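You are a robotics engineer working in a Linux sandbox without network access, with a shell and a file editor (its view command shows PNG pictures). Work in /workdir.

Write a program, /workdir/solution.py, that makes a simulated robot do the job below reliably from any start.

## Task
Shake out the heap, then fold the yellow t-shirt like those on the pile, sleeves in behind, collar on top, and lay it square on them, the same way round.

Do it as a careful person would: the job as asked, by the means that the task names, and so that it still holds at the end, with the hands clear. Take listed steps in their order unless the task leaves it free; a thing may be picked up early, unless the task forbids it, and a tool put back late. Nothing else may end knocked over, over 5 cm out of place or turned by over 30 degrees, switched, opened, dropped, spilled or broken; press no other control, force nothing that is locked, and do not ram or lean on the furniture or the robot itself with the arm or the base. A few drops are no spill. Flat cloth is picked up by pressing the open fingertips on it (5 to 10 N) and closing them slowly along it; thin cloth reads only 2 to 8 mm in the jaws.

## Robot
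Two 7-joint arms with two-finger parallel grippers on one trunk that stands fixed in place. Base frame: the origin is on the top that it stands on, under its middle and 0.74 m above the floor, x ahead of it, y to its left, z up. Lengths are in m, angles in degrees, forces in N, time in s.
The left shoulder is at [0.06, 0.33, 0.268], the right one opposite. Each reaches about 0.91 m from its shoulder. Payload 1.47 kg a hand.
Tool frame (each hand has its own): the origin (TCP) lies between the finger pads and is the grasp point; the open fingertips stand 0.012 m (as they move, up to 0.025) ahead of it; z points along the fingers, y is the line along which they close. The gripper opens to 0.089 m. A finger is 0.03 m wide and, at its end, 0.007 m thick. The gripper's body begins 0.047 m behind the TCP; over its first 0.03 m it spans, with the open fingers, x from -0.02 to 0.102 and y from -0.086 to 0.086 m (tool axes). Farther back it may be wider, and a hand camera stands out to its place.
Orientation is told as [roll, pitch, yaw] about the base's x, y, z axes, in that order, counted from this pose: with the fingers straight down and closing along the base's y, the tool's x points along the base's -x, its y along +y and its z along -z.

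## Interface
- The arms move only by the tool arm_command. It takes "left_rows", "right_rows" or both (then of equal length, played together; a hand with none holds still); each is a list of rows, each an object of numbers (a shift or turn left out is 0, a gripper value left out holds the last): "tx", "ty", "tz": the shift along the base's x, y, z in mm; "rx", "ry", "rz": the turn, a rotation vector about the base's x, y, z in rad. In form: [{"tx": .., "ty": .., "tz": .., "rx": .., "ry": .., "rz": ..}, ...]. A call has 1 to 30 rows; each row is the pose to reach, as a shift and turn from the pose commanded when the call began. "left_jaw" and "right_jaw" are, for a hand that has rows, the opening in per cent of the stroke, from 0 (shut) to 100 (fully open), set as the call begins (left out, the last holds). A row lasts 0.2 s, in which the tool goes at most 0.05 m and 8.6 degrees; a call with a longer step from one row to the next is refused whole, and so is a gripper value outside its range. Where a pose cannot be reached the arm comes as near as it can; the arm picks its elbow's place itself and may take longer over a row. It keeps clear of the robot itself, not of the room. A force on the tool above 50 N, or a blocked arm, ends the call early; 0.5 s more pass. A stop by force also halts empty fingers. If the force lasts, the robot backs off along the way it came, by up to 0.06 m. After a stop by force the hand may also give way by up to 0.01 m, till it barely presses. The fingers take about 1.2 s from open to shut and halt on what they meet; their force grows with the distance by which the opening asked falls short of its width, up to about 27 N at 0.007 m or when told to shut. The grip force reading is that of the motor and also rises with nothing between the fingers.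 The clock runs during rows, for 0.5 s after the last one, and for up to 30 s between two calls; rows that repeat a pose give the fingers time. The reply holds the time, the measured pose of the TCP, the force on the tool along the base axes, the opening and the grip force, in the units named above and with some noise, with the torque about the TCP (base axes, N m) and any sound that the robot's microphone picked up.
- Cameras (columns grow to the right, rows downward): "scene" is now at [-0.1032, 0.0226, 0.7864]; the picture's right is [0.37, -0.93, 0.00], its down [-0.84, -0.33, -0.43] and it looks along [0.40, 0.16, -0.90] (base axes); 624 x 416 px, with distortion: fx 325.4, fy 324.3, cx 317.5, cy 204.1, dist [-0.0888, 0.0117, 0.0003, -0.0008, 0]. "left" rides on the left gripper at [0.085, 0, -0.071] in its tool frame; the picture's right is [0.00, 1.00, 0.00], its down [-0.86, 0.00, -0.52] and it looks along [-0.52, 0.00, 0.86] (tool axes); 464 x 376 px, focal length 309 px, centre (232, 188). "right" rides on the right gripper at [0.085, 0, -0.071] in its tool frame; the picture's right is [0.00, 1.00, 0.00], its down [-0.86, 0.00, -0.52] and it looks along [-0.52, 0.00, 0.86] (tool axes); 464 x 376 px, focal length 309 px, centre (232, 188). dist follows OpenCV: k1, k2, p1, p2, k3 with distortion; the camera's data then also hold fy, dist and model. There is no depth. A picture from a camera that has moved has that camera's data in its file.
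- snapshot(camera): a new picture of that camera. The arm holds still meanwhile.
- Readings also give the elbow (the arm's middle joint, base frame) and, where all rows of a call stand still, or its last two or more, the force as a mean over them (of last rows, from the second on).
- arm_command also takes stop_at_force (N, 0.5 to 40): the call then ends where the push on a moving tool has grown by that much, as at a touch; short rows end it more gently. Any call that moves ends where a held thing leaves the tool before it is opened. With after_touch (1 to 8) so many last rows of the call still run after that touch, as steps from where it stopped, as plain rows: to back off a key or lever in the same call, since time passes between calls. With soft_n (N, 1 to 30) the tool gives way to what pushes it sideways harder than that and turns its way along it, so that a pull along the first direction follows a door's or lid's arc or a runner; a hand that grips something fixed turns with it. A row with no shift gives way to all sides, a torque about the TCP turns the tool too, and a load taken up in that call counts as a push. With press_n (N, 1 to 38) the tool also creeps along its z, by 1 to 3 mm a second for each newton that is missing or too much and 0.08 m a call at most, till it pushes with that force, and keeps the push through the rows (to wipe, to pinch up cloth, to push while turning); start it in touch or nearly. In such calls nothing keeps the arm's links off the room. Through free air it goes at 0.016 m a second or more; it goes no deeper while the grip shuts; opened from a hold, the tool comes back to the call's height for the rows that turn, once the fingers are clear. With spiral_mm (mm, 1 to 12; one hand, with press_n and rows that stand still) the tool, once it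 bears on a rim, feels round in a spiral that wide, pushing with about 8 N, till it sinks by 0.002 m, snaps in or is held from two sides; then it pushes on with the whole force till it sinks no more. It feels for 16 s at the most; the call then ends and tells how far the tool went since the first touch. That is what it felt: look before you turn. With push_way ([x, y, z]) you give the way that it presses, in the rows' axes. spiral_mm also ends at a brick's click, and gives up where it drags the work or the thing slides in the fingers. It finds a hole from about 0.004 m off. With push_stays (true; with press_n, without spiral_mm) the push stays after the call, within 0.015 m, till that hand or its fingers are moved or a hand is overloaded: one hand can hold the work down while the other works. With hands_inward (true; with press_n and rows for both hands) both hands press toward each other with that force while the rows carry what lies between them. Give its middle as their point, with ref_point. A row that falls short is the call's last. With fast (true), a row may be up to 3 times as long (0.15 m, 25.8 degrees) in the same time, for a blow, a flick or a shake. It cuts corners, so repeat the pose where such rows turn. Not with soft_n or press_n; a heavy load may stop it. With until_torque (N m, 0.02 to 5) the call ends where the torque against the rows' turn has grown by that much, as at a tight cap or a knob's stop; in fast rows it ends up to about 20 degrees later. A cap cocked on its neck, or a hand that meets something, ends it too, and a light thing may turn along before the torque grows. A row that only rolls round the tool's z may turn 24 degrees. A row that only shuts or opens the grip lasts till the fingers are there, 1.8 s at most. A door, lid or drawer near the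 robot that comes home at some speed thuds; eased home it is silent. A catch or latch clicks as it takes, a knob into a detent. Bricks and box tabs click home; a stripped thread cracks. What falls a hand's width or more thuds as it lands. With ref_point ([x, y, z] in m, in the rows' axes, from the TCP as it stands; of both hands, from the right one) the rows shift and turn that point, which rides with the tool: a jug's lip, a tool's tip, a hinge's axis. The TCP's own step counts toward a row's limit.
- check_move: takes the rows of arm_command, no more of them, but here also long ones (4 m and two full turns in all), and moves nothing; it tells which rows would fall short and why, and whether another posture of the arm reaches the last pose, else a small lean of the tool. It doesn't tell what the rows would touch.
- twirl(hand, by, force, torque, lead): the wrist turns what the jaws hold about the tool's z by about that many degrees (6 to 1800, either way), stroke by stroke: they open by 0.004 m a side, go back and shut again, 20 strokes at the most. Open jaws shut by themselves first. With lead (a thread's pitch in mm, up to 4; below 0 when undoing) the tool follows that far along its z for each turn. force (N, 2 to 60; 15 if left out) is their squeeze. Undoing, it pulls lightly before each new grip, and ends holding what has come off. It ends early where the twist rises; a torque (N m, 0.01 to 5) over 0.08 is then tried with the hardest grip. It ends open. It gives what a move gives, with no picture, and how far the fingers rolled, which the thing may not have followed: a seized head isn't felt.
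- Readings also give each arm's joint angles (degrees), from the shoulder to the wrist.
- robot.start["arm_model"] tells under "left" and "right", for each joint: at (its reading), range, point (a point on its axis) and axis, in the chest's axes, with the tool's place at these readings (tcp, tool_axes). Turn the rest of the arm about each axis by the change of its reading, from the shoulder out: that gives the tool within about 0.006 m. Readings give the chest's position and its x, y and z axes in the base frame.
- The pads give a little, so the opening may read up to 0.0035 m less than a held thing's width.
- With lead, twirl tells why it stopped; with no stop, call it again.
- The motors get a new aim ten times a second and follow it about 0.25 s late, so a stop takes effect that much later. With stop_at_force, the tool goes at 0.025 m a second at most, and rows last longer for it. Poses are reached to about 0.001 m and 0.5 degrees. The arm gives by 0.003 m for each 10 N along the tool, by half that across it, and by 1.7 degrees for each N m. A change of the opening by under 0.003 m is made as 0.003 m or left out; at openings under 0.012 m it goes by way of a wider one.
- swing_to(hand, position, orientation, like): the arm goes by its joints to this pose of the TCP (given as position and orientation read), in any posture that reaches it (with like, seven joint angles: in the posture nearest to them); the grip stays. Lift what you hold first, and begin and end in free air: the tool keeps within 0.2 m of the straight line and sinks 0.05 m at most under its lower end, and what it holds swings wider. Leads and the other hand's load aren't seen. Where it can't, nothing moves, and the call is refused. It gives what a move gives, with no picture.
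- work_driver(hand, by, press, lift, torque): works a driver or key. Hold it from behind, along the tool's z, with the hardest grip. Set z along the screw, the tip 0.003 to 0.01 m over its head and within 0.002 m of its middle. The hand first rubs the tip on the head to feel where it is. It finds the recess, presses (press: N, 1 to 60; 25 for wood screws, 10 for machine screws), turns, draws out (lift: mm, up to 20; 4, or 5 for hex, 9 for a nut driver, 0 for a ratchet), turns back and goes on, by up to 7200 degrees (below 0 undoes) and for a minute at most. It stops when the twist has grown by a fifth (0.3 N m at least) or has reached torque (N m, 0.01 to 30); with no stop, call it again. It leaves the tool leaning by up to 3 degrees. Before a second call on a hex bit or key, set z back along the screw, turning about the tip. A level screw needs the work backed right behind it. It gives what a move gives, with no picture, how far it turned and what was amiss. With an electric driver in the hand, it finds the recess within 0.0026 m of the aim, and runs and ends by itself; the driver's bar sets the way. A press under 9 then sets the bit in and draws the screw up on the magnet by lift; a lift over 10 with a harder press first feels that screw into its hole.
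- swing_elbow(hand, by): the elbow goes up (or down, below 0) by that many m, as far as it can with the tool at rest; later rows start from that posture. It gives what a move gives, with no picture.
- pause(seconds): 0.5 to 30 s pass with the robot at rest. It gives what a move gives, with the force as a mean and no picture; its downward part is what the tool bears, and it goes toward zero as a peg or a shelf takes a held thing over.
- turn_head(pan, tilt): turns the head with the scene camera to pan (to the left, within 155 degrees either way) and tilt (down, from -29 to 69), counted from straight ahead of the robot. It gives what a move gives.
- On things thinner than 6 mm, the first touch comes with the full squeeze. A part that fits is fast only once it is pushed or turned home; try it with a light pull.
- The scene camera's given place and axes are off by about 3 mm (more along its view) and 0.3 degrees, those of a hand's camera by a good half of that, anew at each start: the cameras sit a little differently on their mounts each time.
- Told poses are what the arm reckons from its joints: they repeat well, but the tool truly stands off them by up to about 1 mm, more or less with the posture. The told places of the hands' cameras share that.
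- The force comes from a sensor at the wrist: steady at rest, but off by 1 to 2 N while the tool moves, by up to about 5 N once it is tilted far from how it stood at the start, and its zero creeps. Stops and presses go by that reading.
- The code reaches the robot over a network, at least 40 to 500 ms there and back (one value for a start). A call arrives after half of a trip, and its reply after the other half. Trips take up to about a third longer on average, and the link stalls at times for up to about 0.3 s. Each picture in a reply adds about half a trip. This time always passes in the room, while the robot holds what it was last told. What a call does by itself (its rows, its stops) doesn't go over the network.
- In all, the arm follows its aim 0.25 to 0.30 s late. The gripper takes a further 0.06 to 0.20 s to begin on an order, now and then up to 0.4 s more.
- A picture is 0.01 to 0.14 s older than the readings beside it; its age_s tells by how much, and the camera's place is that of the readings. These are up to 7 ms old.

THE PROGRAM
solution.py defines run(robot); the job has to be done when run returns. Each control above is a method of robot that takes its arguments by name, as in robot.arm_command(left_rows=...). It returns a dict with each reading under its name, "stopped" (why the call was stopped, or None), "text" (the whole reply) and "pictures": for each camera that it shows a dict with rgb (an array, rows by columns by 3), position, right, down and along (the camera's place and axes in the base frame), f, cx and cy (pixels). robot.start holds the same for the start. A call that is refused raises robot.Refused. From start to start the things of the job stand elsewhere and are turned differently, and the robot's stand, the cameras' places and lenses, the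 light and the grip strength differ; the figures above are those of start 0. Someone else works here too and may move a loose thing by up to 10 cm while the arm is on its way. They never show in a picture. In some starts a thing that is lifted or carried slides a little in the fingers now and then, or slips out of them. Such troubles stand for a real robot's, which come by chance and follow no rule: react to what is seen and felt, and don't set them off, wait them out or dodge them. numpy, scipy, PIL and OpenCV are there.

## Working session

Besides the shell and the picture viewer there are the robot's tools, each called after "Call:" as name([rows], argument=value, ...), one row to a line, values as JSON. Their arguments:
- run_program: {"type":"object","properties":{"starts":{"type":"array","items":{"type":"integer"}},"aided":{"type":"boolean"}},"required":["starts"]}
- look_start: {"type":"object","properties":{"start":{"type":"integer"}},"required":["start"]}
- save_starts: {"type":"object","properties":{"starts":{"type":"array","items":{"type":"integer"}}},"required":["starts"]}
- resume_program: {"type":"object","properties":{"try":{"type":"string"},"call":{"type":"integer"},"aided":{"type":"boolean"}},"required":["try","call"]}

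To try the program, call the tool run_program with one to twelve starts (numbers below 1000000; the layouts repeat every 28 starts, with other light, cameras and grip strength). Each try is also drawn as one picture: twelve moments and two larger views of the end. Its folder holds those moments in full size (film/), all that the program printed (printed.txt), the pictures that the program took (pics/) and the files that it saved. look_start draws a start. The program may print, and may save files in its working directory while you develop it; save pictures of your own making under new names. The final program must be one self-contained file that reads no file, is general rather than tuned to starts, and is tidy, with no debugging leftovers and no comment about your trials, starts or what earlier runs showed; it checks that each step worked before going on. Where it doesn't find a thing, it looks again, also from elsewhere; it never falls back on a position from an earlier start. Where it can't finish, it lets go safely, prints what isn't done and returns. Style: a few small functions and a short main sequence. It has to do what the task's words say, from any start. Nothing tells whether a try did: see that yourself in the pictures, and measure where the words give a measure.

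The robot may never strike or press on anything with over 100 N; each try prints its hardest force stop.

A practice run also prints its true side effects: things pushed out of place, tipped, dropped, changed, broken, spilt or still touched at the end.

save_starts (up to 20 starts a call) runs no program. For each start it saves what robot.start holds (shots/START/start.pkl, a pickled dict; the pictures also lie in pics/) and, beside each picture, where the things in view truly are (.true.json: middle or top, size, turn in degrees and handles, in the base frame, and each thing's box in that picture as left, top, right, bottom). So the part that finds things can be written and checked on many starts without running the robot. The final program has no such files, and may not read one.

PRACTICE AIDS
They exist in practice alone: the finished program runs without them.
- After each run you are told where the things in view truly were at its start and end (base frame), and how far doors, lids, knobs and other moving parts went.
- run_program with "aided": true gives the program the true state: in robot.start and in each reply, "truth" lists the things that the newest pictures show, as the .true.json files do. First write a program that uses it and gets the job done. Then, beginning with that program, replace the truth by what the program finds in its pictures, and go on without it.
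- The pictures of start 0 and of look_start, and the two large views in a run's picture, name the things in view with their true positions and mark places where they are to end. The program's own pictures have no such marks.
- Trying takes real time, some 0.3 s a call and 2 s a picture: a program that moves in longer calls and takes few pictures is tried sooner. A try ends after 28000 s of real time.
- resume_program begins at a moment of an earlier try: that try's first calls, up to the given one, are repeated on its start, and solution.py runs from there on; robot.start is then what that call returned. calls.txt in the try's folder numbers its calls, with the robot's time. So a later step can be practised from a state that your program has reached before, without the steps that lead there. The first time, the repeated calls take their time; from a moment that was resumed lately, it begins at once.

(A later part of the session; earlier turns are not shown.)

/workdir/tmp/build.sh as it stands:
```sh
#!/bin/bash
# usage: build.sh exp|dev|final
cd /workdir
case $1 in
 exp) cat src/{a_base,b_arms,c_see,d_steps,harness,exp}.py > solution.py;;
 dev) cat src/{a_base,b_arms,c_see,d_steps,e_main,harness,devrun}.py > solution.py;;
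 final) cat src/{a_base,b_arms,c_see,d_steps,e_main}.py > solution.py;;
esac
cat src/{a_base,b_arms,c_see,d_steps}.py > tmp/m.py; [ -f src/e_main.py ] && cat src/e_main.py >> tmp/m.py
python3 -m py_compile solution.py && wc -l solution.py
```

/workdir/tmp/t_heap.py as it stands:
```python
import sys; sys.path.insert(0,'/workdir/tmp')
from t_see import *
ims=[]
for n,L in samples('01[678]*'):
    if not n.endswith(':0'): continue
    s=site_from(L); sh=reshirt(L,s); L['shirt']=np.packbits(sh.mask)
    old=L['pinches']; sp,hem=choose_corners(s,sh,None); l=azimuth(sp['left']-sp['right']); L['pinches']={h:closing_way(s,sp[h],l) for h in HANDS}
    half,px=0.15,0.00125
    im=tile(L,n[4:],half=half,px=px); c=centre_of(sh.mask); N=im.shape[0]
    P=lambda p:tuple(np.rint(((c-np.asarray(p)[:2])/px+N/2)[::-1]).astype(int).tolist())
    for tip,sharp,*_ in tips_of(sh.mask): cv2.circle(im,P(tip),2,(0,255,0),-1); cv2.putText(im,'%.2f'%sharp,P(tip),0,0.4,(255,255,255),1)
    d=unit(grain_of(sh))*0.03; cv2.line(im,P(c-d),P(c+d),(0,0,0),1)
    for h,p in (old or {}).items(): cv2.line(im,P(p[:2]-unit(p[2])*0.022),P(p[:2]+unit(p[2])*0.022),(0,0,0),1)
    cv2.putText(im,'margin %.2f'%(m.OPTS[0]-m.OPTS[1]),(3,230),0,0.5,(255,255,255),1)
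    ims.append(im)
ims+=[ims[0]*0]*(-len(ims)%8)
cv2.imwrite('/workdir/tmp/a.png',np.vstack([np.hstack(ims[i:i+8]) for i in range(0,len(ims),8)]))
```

View /workdir/tmp/a.png

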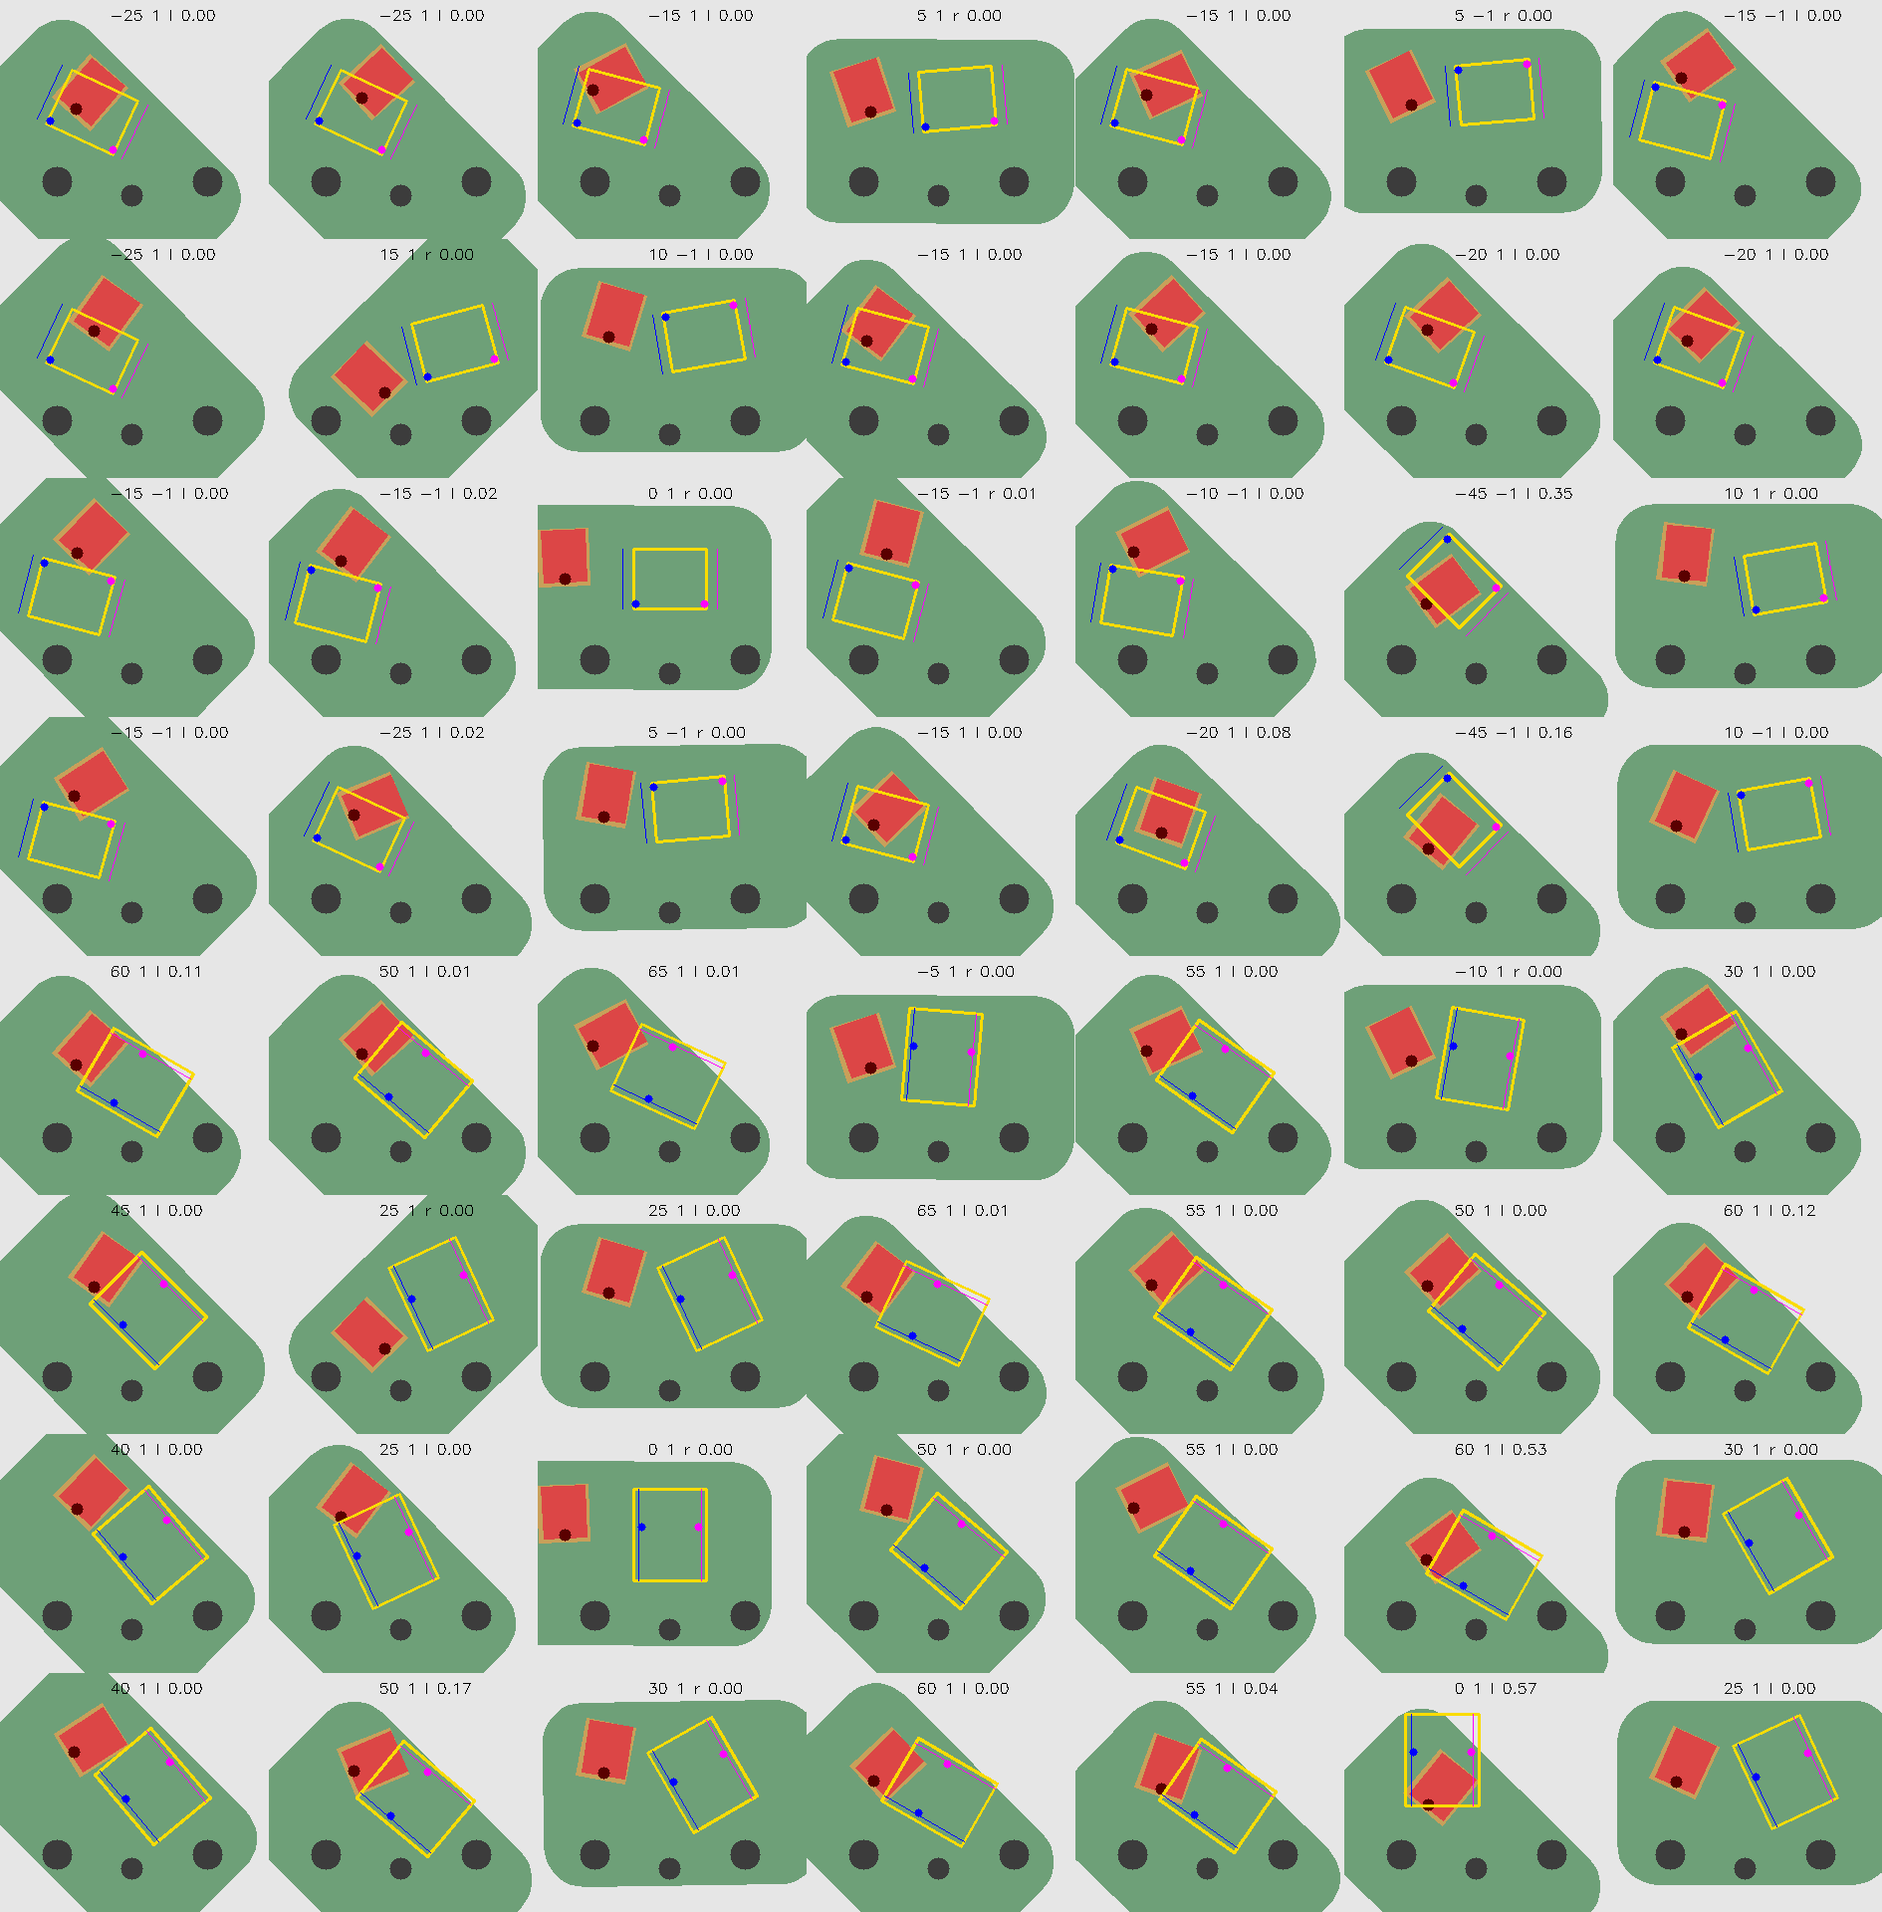

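View /workdir/tmp/p2.png

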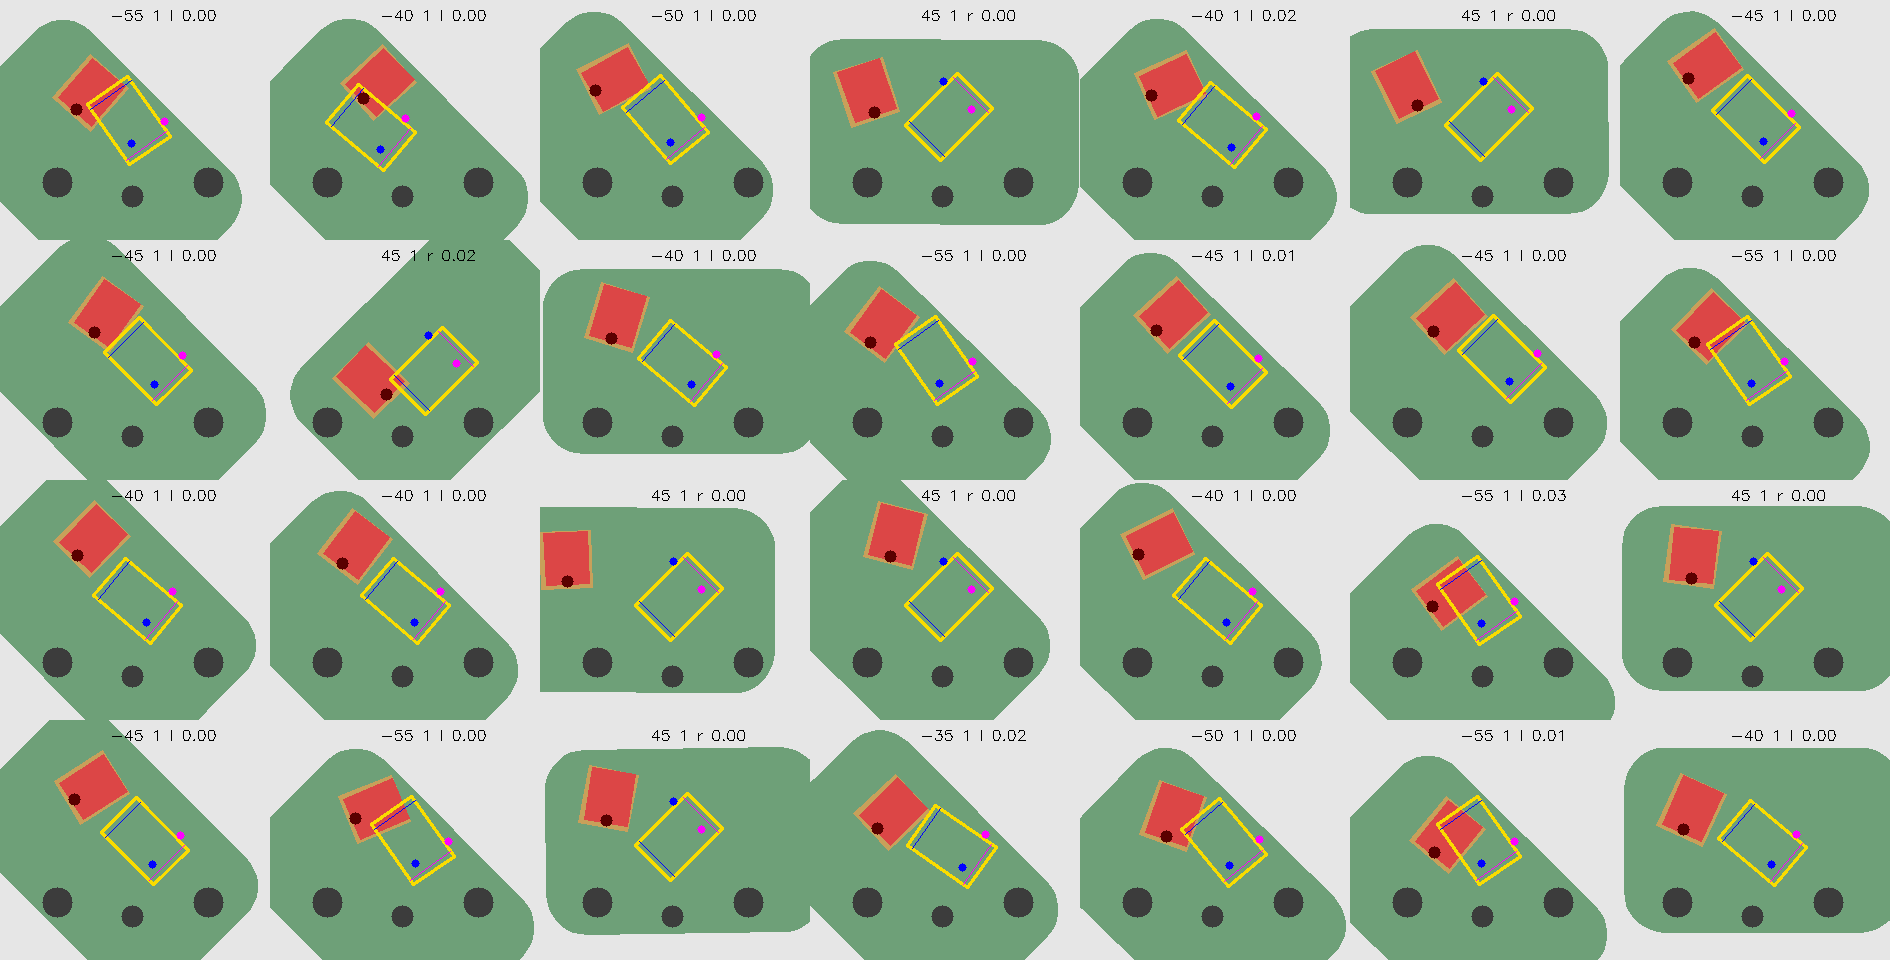

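```bash
cd /workdir && sed -i "/globals()\['OPTS'\]/d" src/d_steps.py && sed -i "/margin %.2f/d" tmp/t_heap.py && bash tmp/build.sh dev && python3 tmp/fake.py 3; cut -c1-230 /tmp/log.txt | head -40
```

```text
906 solution.py
Not done
[4 0 r0] fit_outline -> [[0.46, 0.328, 200.5], 0.913]
[4 0 r0] find_seam -> [[0.039, -0.003], 0.992]
[4 0 r0] find_seam -> [[0.05, 0.014], 0.342]
[7 0 r0] fit_outline -> [[0.46, 0.328, 200.5], 0.913]
[7 0 r0] find_seam -> [[0.039, -0.003], 0.992]
[7 0 r0] find_seam -> [[0.05, 0.014], 0.342]
[8 0 r1] fit_outline -> [[0.46, 0.328, 200.5], 0.913]
[8 0 r1] find_seam -> [[0.039, -0.003], 0.992]
[8 0 r1] find_seam -> [[0.05, 0.014], 0.342]
[11 0 r1] LOOK 0 area 0.22 pile [0.46, 0.328, 200.5] {'top_z': 0.073, 'lies_open': 0.2} [('red', [0.459, 0.33], 199), ('blue', [0.446, 0.331], 197), ('bamb', [0.451, 0.331], 198)]
[11 0 r1] find_half -> None
[11 0 r1] find_flat -> None
[11 0 r3] fit_outline -> [[0.541, 0.034, 177.5], 0.432]
[11 0 r3] choose_corners -> [{'left': [0.432, 0.081], 'right': [0.525, -0.089]}, False]
[11 0 r3] TAKE {'left': [0.432, 0.081, 118.891], 'right': [0.525, -0.089, 118.891]} 90
[19 5 r3] closed {'left': (0.003, np.float64(0.018)), 'right': (0.003, np.float64(0.018))}
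[19 5 r3] after pinch l [0.432, 0.081, 0.018, 28.891, 0.0, 0.0] gap=0.0030 F=[0.0, 0.0, 0.0] q=[34, 0, 0, 100, 0, 80, 63] | r [0.525, -0.089, 0.018, 28.891, 0.0, 0.0] gap=0.0030 F=[0.0, 0.0, 0.0] q=[27, 0, 0, 100, 0, 80, -1] |
[22 14 r3] after pull_taut l [0.229, 0.278, 0.5, 20.0, 0.0, 0.0] gap=0.0030 F=[0.0, 0.0, 0.0] q=[34, 0, 0, 100, 0, 80, 38] | r [0.431, -0.278, 0.5, 20.0, 0.0, 0.0] gap=0.0030 F=[0.0, 0.0, 0.0] q=[27, 0, 0, 100, 0, 80, -12] |
[23 17 r4] plan_lay -> [[0.28, -0.16, 5.0], -1]
[25 25 r4] before let_go l [0.254, 0.135, 0.01, 5.0, 0.0, 0.0] gap=0.0030 F=[0.0, 0.0, 0.0] q=[34, 0, 0, 100, 0, 80, 50] | r [0.306, -0.455, 0.01, 5.0, 0.0, 0.0] gap=0.0030 F=[0.0, 0.0, 0.0] q=[27, 0, 0, 100, 0, 80, -32] |
[32 29 r4] fit_outline -> [[0.46, 0.328, 200.5], 0.913]
[32 29 r4] find_seam -> [[0.039, -0.003], 0.992]
[32 29 r4] find_seam -> [[0.05, 0.014], 0.342]
[35 29 r4] LOOK 1 area 0.22 pile [0.46, 0.328, 200.5] {'top_z': 0.073, 'lies_open': 0.2} [('red', [0.459, 0.33], 199), ('blue', [0.446, 0.331], 197), ('bamb', [0.451, 0.331], 198)]
[35 29 r4] find_half -> None
[35 29 r4] find_flat -> None
[35 29 r6] fit_outline -> [[0.541, 0.034, 177.5], 0.432]
[35 29 r6] choose_corners -> [{'left': [0.337, 0.018], 'right': [0.525, -0.089]}, False]
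[35 29 r6] TAKE {'left': [0.337, 0.018, 150.359], 'right': [0.525, -0.089, 150.359]} 90
[43 34 r6] closed {'left': (0.003, np.float64(0.018)), 'right': (0.003, np.float64(0.018))}
[43 34 r6] after pinch l [0.337, 0.018, 0.018, 60.359, 0.0, 0.0] gap=0.0030 F=[0.0, 0.0, 0.0] q=[48, 0, 0, 100, 0, 80, 109] | r [0.525, -0.089, 0.018, 60.359, 0.0, 0.0] gap=0.0030 F=[0.0, 0.0, 0.0] q=[27, 0, 0, 100, 0, 80, -33] |
[46 44 r6] after pull_taut l [0.229, 0.278, 0.5, 20.0, 0.0, 0.0] gap=0.0030 F=[0.0, 0.0, 0.0] q=[48, 0, 0, 100, 0, 80, 38] | r [0.431, -0.278, 0.5, 20.0, 0.0, 0.0] gap=0.0030 F=[0.0, 0.0, 0.0] q=[27, 0, 0, 100, 0, 80, -12] |
[47 47 r6] plan_lay -> [[0.28, -0.16, 5.0], -1]
[49 54 r7] before let_go l [0.254, 0.135, 0.01, 5.0, 0.0, 0.0] gap=0.0030 F=[0.0, 0.0, 0.0] q=[48, 0, 0, 100, 0, 80, 50] | r [0.306, -0.455, 0.01, 5.0, 0.0, 0.0] gap=0.0030 F=[0.0, 0.0, 0.0] q=[27, 0, 0, 100, 0, 80, -32] |
[56 59 r7] fit_outline -> [[0.46, 0.328, 200.5], 0.913]
[56 59 r7] find_seam -> [[0.039, -0.003], 0.992]
[56 59 r7] find_seam -> [[0.05, 0.014], 0.342]
[59 59 r7] LOOK 2 area 0.22 pile [0.46, 0.328, 200.5] {'top_z': 0.073, 'lies_open': 0.2} [('red', [0.459, 0.33], 199), ('blue', [0.446, 0.331], 197), ('bamb', [0.451, 0.331], 198)]
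[59 59 r7] find_half -> None
[59 59 r7] find_flat -> None
```

Call:
run_program(starts=[3,20,18,1,0,17], aided=true)

```text
start 3: the program ran to its end; ended at 254 s after 103 calls; force stops 0; side effects: none; picture: runs/019_start3/film.png
truly, at the start (base frame, m): yellow t-shirt middle [0.437, -0.016, 0.028], its own corners (two of the hem, then the upper outer ends) [[0.5, -0.033, 0.002], [0.471, 0.054, 0.002], [0.44, 0.08, 0.001], [0.482, -0.098, 0.001]], the middle of its top edge [0.337, 0.003, 0.002], 20% lying open; folded red t-shirt middle [0.459, 0.33, 0.039], turned 109.0 degrees; folded blue t-shirt middle [0.446, 0.331, 0.018], turned 107.0 degrees; bamboo board middle [0.451, 0.331, 0.004], turned 108.0 degrees
truly, at the end (base frame, m): yellow t-shirt middle [0.459, 0.329, 0.062], its own corners (two of the hem, then the upper outer ends) [[0.405, 0.253, 0.064], [0.377, 0.332, 0.052], [0.434, 0.308, 0.051], [0.436, 0.344, 0.068]], the middle of its top edge [0.352, 0.277, 0.045], 31% lying open
neat

start 20: the program ran to its end; ended at 251 s after 103 calls; force stops 0; side effects: none; picture: runs/019_start20/film.png
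truly, at the start (base frame, m): yellow t-shirt middle [0.484, -0.093, 0.028], its own corners (two of the hem, then the upper outer ends) [[0.545, -0.119, 0.002], [0.527, -0.029, 0.002], [0.5, 0.002, 0.001], [0.518, -0.18, 0.001]], the middle of its top edge [0.388, -0.061, 0.002], 20% lying open; folded red t-shirt middle [0.524, 0.258, 0.039], turned 84.0 degrees; folded blue t-shirt middle [0.515, 0.272, 0.018], turned 81.0 degrees; bamboo board middle [0.518, 0.262, 0.004], turned 82.0 degrees
truly, at the end (base frame, m): yellow t-shirt middle [0.524, 0.25, 0.063], its own corners (two of the hem, then the upper outer ends) [[0.427, 0.237, 0.051], [0.445, 0.297, 0.051], [0.507, 0.234, 0.05], [0.493, 0.288, 0.063]], the middle of its top edge [0.41, 0.262, 0.05], 29% lying open
neat

start 18: the program ran to its end; ended at 226 s after 103 calls; force stops 0; side effects: none; picture: runs/019_start18/film.png
truly, at the start (base frame, m): yellow t-shirt middle [0.305, 0.151, 0.028], its own corners (two of the hem, then the upper outer ends) [[0.344, 0.098, 0.002], [0.375, 0.185, 0.002], [0.367, 0.225, 0.001], [0.29, 0.058, 0.001]], the middle of its top edge [0.239, 0.228, 0.002], 20% lying open; folded red t-shirt middle [0.573, 0.233, 0.039], turned 27.0 degrees; folded blue t-shirt middle [0.575, 0.244, 0.018], turned 25.0 degrees; bamboo board middle [0.573, 0.24, 0.004], turned 26.0 degrees
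truly, at the end (base frame, m): yellow t-shirt middle [0.58, 0.228, 0.062], its own corners (two of the hem, then the upper outer ends) [[0.538, 0.294, 0.053], [0.562, 0.278, 0.056], [0.562, 0.228, 0.05], [0.596, 0.275, 0.069]], the middle of its top edge [0.516, 0.335, 0.051], 32% lying open
neat

start 1: the program ran to its end; ended at 239 s after 103 calls; force stops 0; side effects: none; picture: runs/019_start1/film.png
truly, at the start (base frame, m): yellow t-shirt middle [0.229, 0.05, 0.028], its own corners (two of the hem, then the upper outer ends) [[0.268, -0.002, 0.002], [0.298, 0.085, 0.002], [0.29, 0.125, 0.001], [0.214, -0.042, 0.001]], the middle of its top edge [0.162, 0.127, 0.002], 21% lying open; folded red t-shirt middle [0.495, 0.1, 0.039], turned 44.0 degrees; folded blue t-shirt middle [0.495, 0.114, 0.018], turned 41.0 degrees; bamboo board middle [0.493, 0.107, 0.004], turned 42.0 degrees
truly, at the end (base frame, m): yellow t-shirt middle [0.507, 0.081, 0.065], its own corners (two of the hem, then the upper outer ends) [[0.398, 0.125, 0.052], [0.469, 0.114, 0.051], [0.483, 0.087, 0.053], [0.515, 0.12, 0.067]], the middle of its top edge [0.432, 0.165, 0.051], 28% lying open
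neat

start 0: the program ran to its end; ended at 329 s after 135 calls; force stops 0; side effects: none; picture: runs/019_start0/film.png
truly, at the start (base frame, m): yellow t-shirt middle [0.213, 0.093, 0.028], its own corners (two of the hem, then the upper outer ends) [[0.227, 0.029, 0.002], [0.291, 0.095, 0.002], [0.3, 0.135, 0.001], [0.162, 0.015, 0.001]], the middle of its top edge [0.184, 0.19, 0.002], 20% lying open; folded red t-shirt middle [0.451, 0.178, 0.039], turned 49.0 degrees; folded blue t-shirt middle [0.446, 0.191, 0.018], turned 46.0 degrees; bamboo board middle [0.449, 0.185, 0.004], turned 48.0 degrees
truly, at the end (base frame, m): yellow t-shirt middle [0.459, 0.184, 0.065], its own corners (two of the hem, then the upper outer ends) [[0.44, 0.216, 0.061], [0.419, 0.21, 0.051], [0.432, 0.216, 0.055], [0.448, 0.2, 0.055]], the middle of its top edge [0.364, 0.246, 0.051], 29% lying open
the hands cannot get to the cloth
a move of the arms fell short
not neat

start 17: the program ran to its end; ended at 213 s after 94 calls; force stops 0; side effects: child tee is still touched; picture: runs/019_start17/film.png
truly, at the start (base frame, m): yellow t-shirt middle [0.394, 0.033, 0.028], its own corners (two of the hem, then the upper outer ends) [[0.417, -0.028, 0.002], [0.47, 0.047, 0.002], [0.473, 0.088, 0.001], [0.355, -0.052, 0.001]], the middle of its top edge [0.35, 0.125, 0.002], 20% lying open; folded red t-shirt middle [0.616, 0.203, 0.039], turned 76.0 degrees; folded blue t-shirt middle [0.611, 0.215, 0.018], turned 74.0 degrees; bamboo board middle [0.611, 0.208, 0.004], turned 75.0 degrees
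truly, at the end (base frame, m): yellow t-shirt middle [0.675, 0.14, 0.252], its own corners (two of the hem, then the upper outer ends) [[0.636, 0.128, 0.234], [0.704, 0.1, 0.097], [0.699, 0.121, 0.059], [0.682, 0.091, 0.237]], the middle of its top edge [0.631, 0.195, 0.202], 12% lying open; folded red t-shirt middle [0.616, 0.203, 0.039], turned 76.0 degrees; folded blue t-shirt middle [0.611, 0.215, 0.018], turned 74.0 degrees; bamboo board middle [0.611, 0.208, 0.004], turned 75.0 degrees
a move of the arms fell short
aborted Setback('a move of the arms fell short')
```

```bash
cd /workdir && python3 tmp/looks.py runs/019_start{3,20,18,1,0,17}; for s in 0 17; do echo == $s; grep -v "fit_outline\|find_seam" runs/019_start$s/log.txt | cut -c1-330 | tail -32; done
```

```text
== 0
[52 122 r265] choose_corners -> [{'left': [0.325, 0.34], 'right': [0.216, 0.076]}, np.True_]
[52 122 r265] TAKE {'left': [0.325, 0.34, 67.664], 'right': [0.216, 0.076, 67.664]} 90
[60 145 r329] closed {'left': (0.0023, np.float64(0.004)), 'right': (0.0035, np.float64(0.005))}
[60 145 r329] after pinch l [0.326, 0.339, 0.004, -22.5, 0.016, -0.223] gap=0.0023 F=[-1.2, -0.2, 10.1] q=[47, -18, -59, 168, -37, 26, 1] | r [0.218, 0.08, 0.005, -22.4, 0.267, 0.647] gap=0.0035 F=[0.9, 1.3, 7.4] q=[67, 15, 2, 136, -1, 28, 92] |
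[63 153 r365] after pull_taut l [0.378, 0.137, 0.496, -20.0, 0.0, 0.0] gap=0.0023 F=[-0.5, -0.6, -0.3] q=[58, -10, -22, 76, -4, 112, 15] | r [0.278, -0.139, 0.496, -20.1, 0.0, 0.0] gap=0.0035 F=[0.4, 1.2, -0.3] q=[57, -24, -10, 90, -4, 114, 67] |
[64 156 r379] plan_lay -> [[0.4, 0.15, 60.0], 1]
[66 165 r417] before let_go l [0.258, 0.197, 0.082, 59.946, 0.0, 0.0] gap=0.0023 F=[1.1, -0.9, 0.3] q=[46, -39, -14, 171, -12, 48, 103] | r [0.512, 0.05, 0.082, 59.846, 0.0, 0.0] gap=0.0035 F=[-0.7, 0.7, 0.7] q=[76, 40, -46, 95, 32, 60, -40] |
[76 186 r441] LOOK 3 area 0.73 pile [0.455, 0.179, 139.5] {'top_z': 0.068, 'lies_open': 0.72} [('red', [0.451, 0.178], 139), ('blue', [0.446, 0.191], 136), ('bamb', [0.449, 0.185], 138)]
[76 186 r441] find_half -> None
[76 186 r442] find_flat -> [0.32, 0.031, 239.0]
[76 186 r442] middle_pinches -> [{'left': [0.202, 0.102, 239.0], 'right': [0.443, -0.043, 239.0]}, 0.535]
[76 186 r442] middle_pinches -> [{'left': [0.202, 0.102, 239.0], 'right': [0.443, -0.043, 239.0]}, 0.535]
[76 186 r442] plan_lay -> [[0.4, -0.06, -55.0], 1.0]
[76 186 r442] TAKE {'left': [0.202, 0.102, 239.0], 'right': [0.443, -0.043, 239.0]} 35.0
[84 202 r488] closed {'left': (0.0035, np.float64(0.003)), 'right': (0.0035, np.float64(0.004))}
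[84 202 r488] after pinch l [0.203, 0.101, 0.003, -30.8, -0.017, -0.223] gap=0.0035 F=[1.1, -0.6, 6.3] q=[1, -21, 68, 167, 44, 28, -4] | r [0.445, -0.042, 0.004, 149.001, 0.463, 0.188] gap=0.0035 F=[-0.8, -0.6, 9.0] q=[34, 21, 3, 127, -2, 32, -110] |
[87 208 r516] after pull_taut l [0.198, 0.105, 0.311, -30.9, 0.0, 0.0] gap=0.0035 F=[0.3, 0.1, -0.7] q=[10, -52, 29, 133, 22, 94, 0] | r [0.447, -0.046, 0.311, 149.001, 0.0, 0.0] gap=0.0035 F=[0.0, 0.6, -0.1] q=[31, 0, 5, 99, 0, 81, -113] |
[89 217 r570] before let_go l [0.502, 0.049, 0.098, -144.758, 0.0, 0.0] gap=0.0035 F=[-0.4, -0.2, -0.3] q=[40, 17, -8, 114, 3, 49, -114] | r [0.263, -0.118, 0.098, 35.143, 0.0, 0.0] gap=0.0035 F=[0.3, 0.6, 0.1] q=[20, -29, 28, 160, 18, 47, -3] |
[99 237 r597] LOOK 4 area 0.44 pile [0.455, 0.179, 139.5] {'top_z': 0.075, 'lies_open': 0.44} [('red', [0.451, 0.178], 139), ('blue', [0.446, 0.191], 136), ('bamb', [0.449, 0.185], 138)]
[99 237 r598] find_half -> [0.417, -0.065, 128.0]
[99 237 r598] find_flat -> None
[102 244 r603] TAKE {'left': [0.231, 0.025, 218.0], 'right': [0.337, -0.112, 218.0]} 139.5
[110 263 r666] closed {'left': (0.0043, np.float64(0.003)), 'right': (0.0059, np.float64(0.006))}
[115 277 r757] closed {'left': (0.0031, np.float64(0.003))}
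[120 287 r823] closed {'left': (0.0043, np.float64(0.004))}
[120 287 r823] after pinch l [0.246, 0.022, 0.004, -51.999, 0.589, -0.428] gap=0.0043 F=[0.0, 0.8, 6.1] q=[55, 4, 4, 152, -1, 23, 8] | r [0.338, -0.111, 0.006, -52.1, 0.281, -0.035] gap=0.0059 F=[0.9, -1.6, 8.2] q=[17, 3, 21, 153, -2, 24, 92] |
[123 299 r891] before let_go l [0.34, 0.185, 0.068, -37.192, 0.0, 0.0] gap=0.0043 F=[7.8, 9.1, -0.1] q=[44, -16, -19, 158, -6, 38, -5] | r [0.463, 0.08, 0.068, -37.293, 0.0, 0.0] gap=0.0051 F=[-5.8, -6.9, 4.1] q=[24, 30, 24, 104, -15, 48, 92] |
[124 302 r909]   TEXT arm_command ["right hand out of reach, approached as far as the arm can: row 1 (row 1: the arm can't take that pose from this posture; short by 0.0 m and 4.0 degrees)"]
[124 302 r909] SETBACK ('a move of the arms fell short',) ['fold_onto_pile:784', 'g:868', 'let_go:569', 'stay:878', 'stay:233', 'play:209']
[124 302 r909] before put_down l [0.338, 0.187, 0.065, -36.697, -0.879, -0.343] gap=0.0222 F=[2.0, 2.4, 0.9] q=[44, -16, -18, 159, -7, 38, -5] | r [0.457, 0.075, 0.065, -34.691, 2.182, 2.625] gap=0.0218 F=[-2.0, -2.7, -0.1] q=[23, 28, 25, 108, -16, 44, 90] |
[135 329 r962] LOOK 5 area 0.30 pile [0.455, 0.179, 139.5] {'top_z': 0.107, 'lies_open': 0.29} [('red', [0.451, 0.177], 139), ('blue', [0.446, 0.191], 136), ('bamb', [0.449, 0.185], 138)]
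[135 329 r962] is_neat -> False
== 17
    ~~~~~~~~~~^^^^^^^^^^
  File "solution.py", line 245, in carry
    self.move(paths, **options)
    ~~~~~~~~~^^^^^^^^^^^^^^^^^^
  File "solution.py", line 227, in move
    self.play(rows, **options)
    ~~~~~~~~~^^^^^^^^^^^^^^^^^
  File "solution.py", line 209, in play
    raise Setback("a move of the arms fell short")
<run_path>.Setback: a move of the arms fell short

During handling of the above exception, another exception occurred:

Traceback (most recent call last):
  File "solution.py", line 904, in run
    try: _run(SPY)
         ~~~~^^^^^
  File "solution.py", line 829, in run
    put_down(arms, site)
    ~~~~~~~~^^^^^^^^^^^^
  File "solution.py", line 868, in g
    r = f(*a, **k)
  File "solution.py", line 596, in put_down
    arms.move({hand: [*arms.way[hand][:2], max(arms.way[hand][2] + 0.03, HOVER)]}, jaw=100)
    ~~~~~~~~~^^^^^^^^^^^^^^^^^^^^^^^^^^^^^^^^^^^^^^^^^^^^^^^^^^^^^^^^^^^^^^^^^^^^^^^^^^^^^^
  File "solution.py", line 227, in move
    self.play(rows, **options)
    ~~~~~~~~~^^^^^^^^^^^^^^^^^
  File "solution.py", line 209, in play
    raise Setback("a move of the arms fell short")
<run_path>.Setback: a move of the arms fell short
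```

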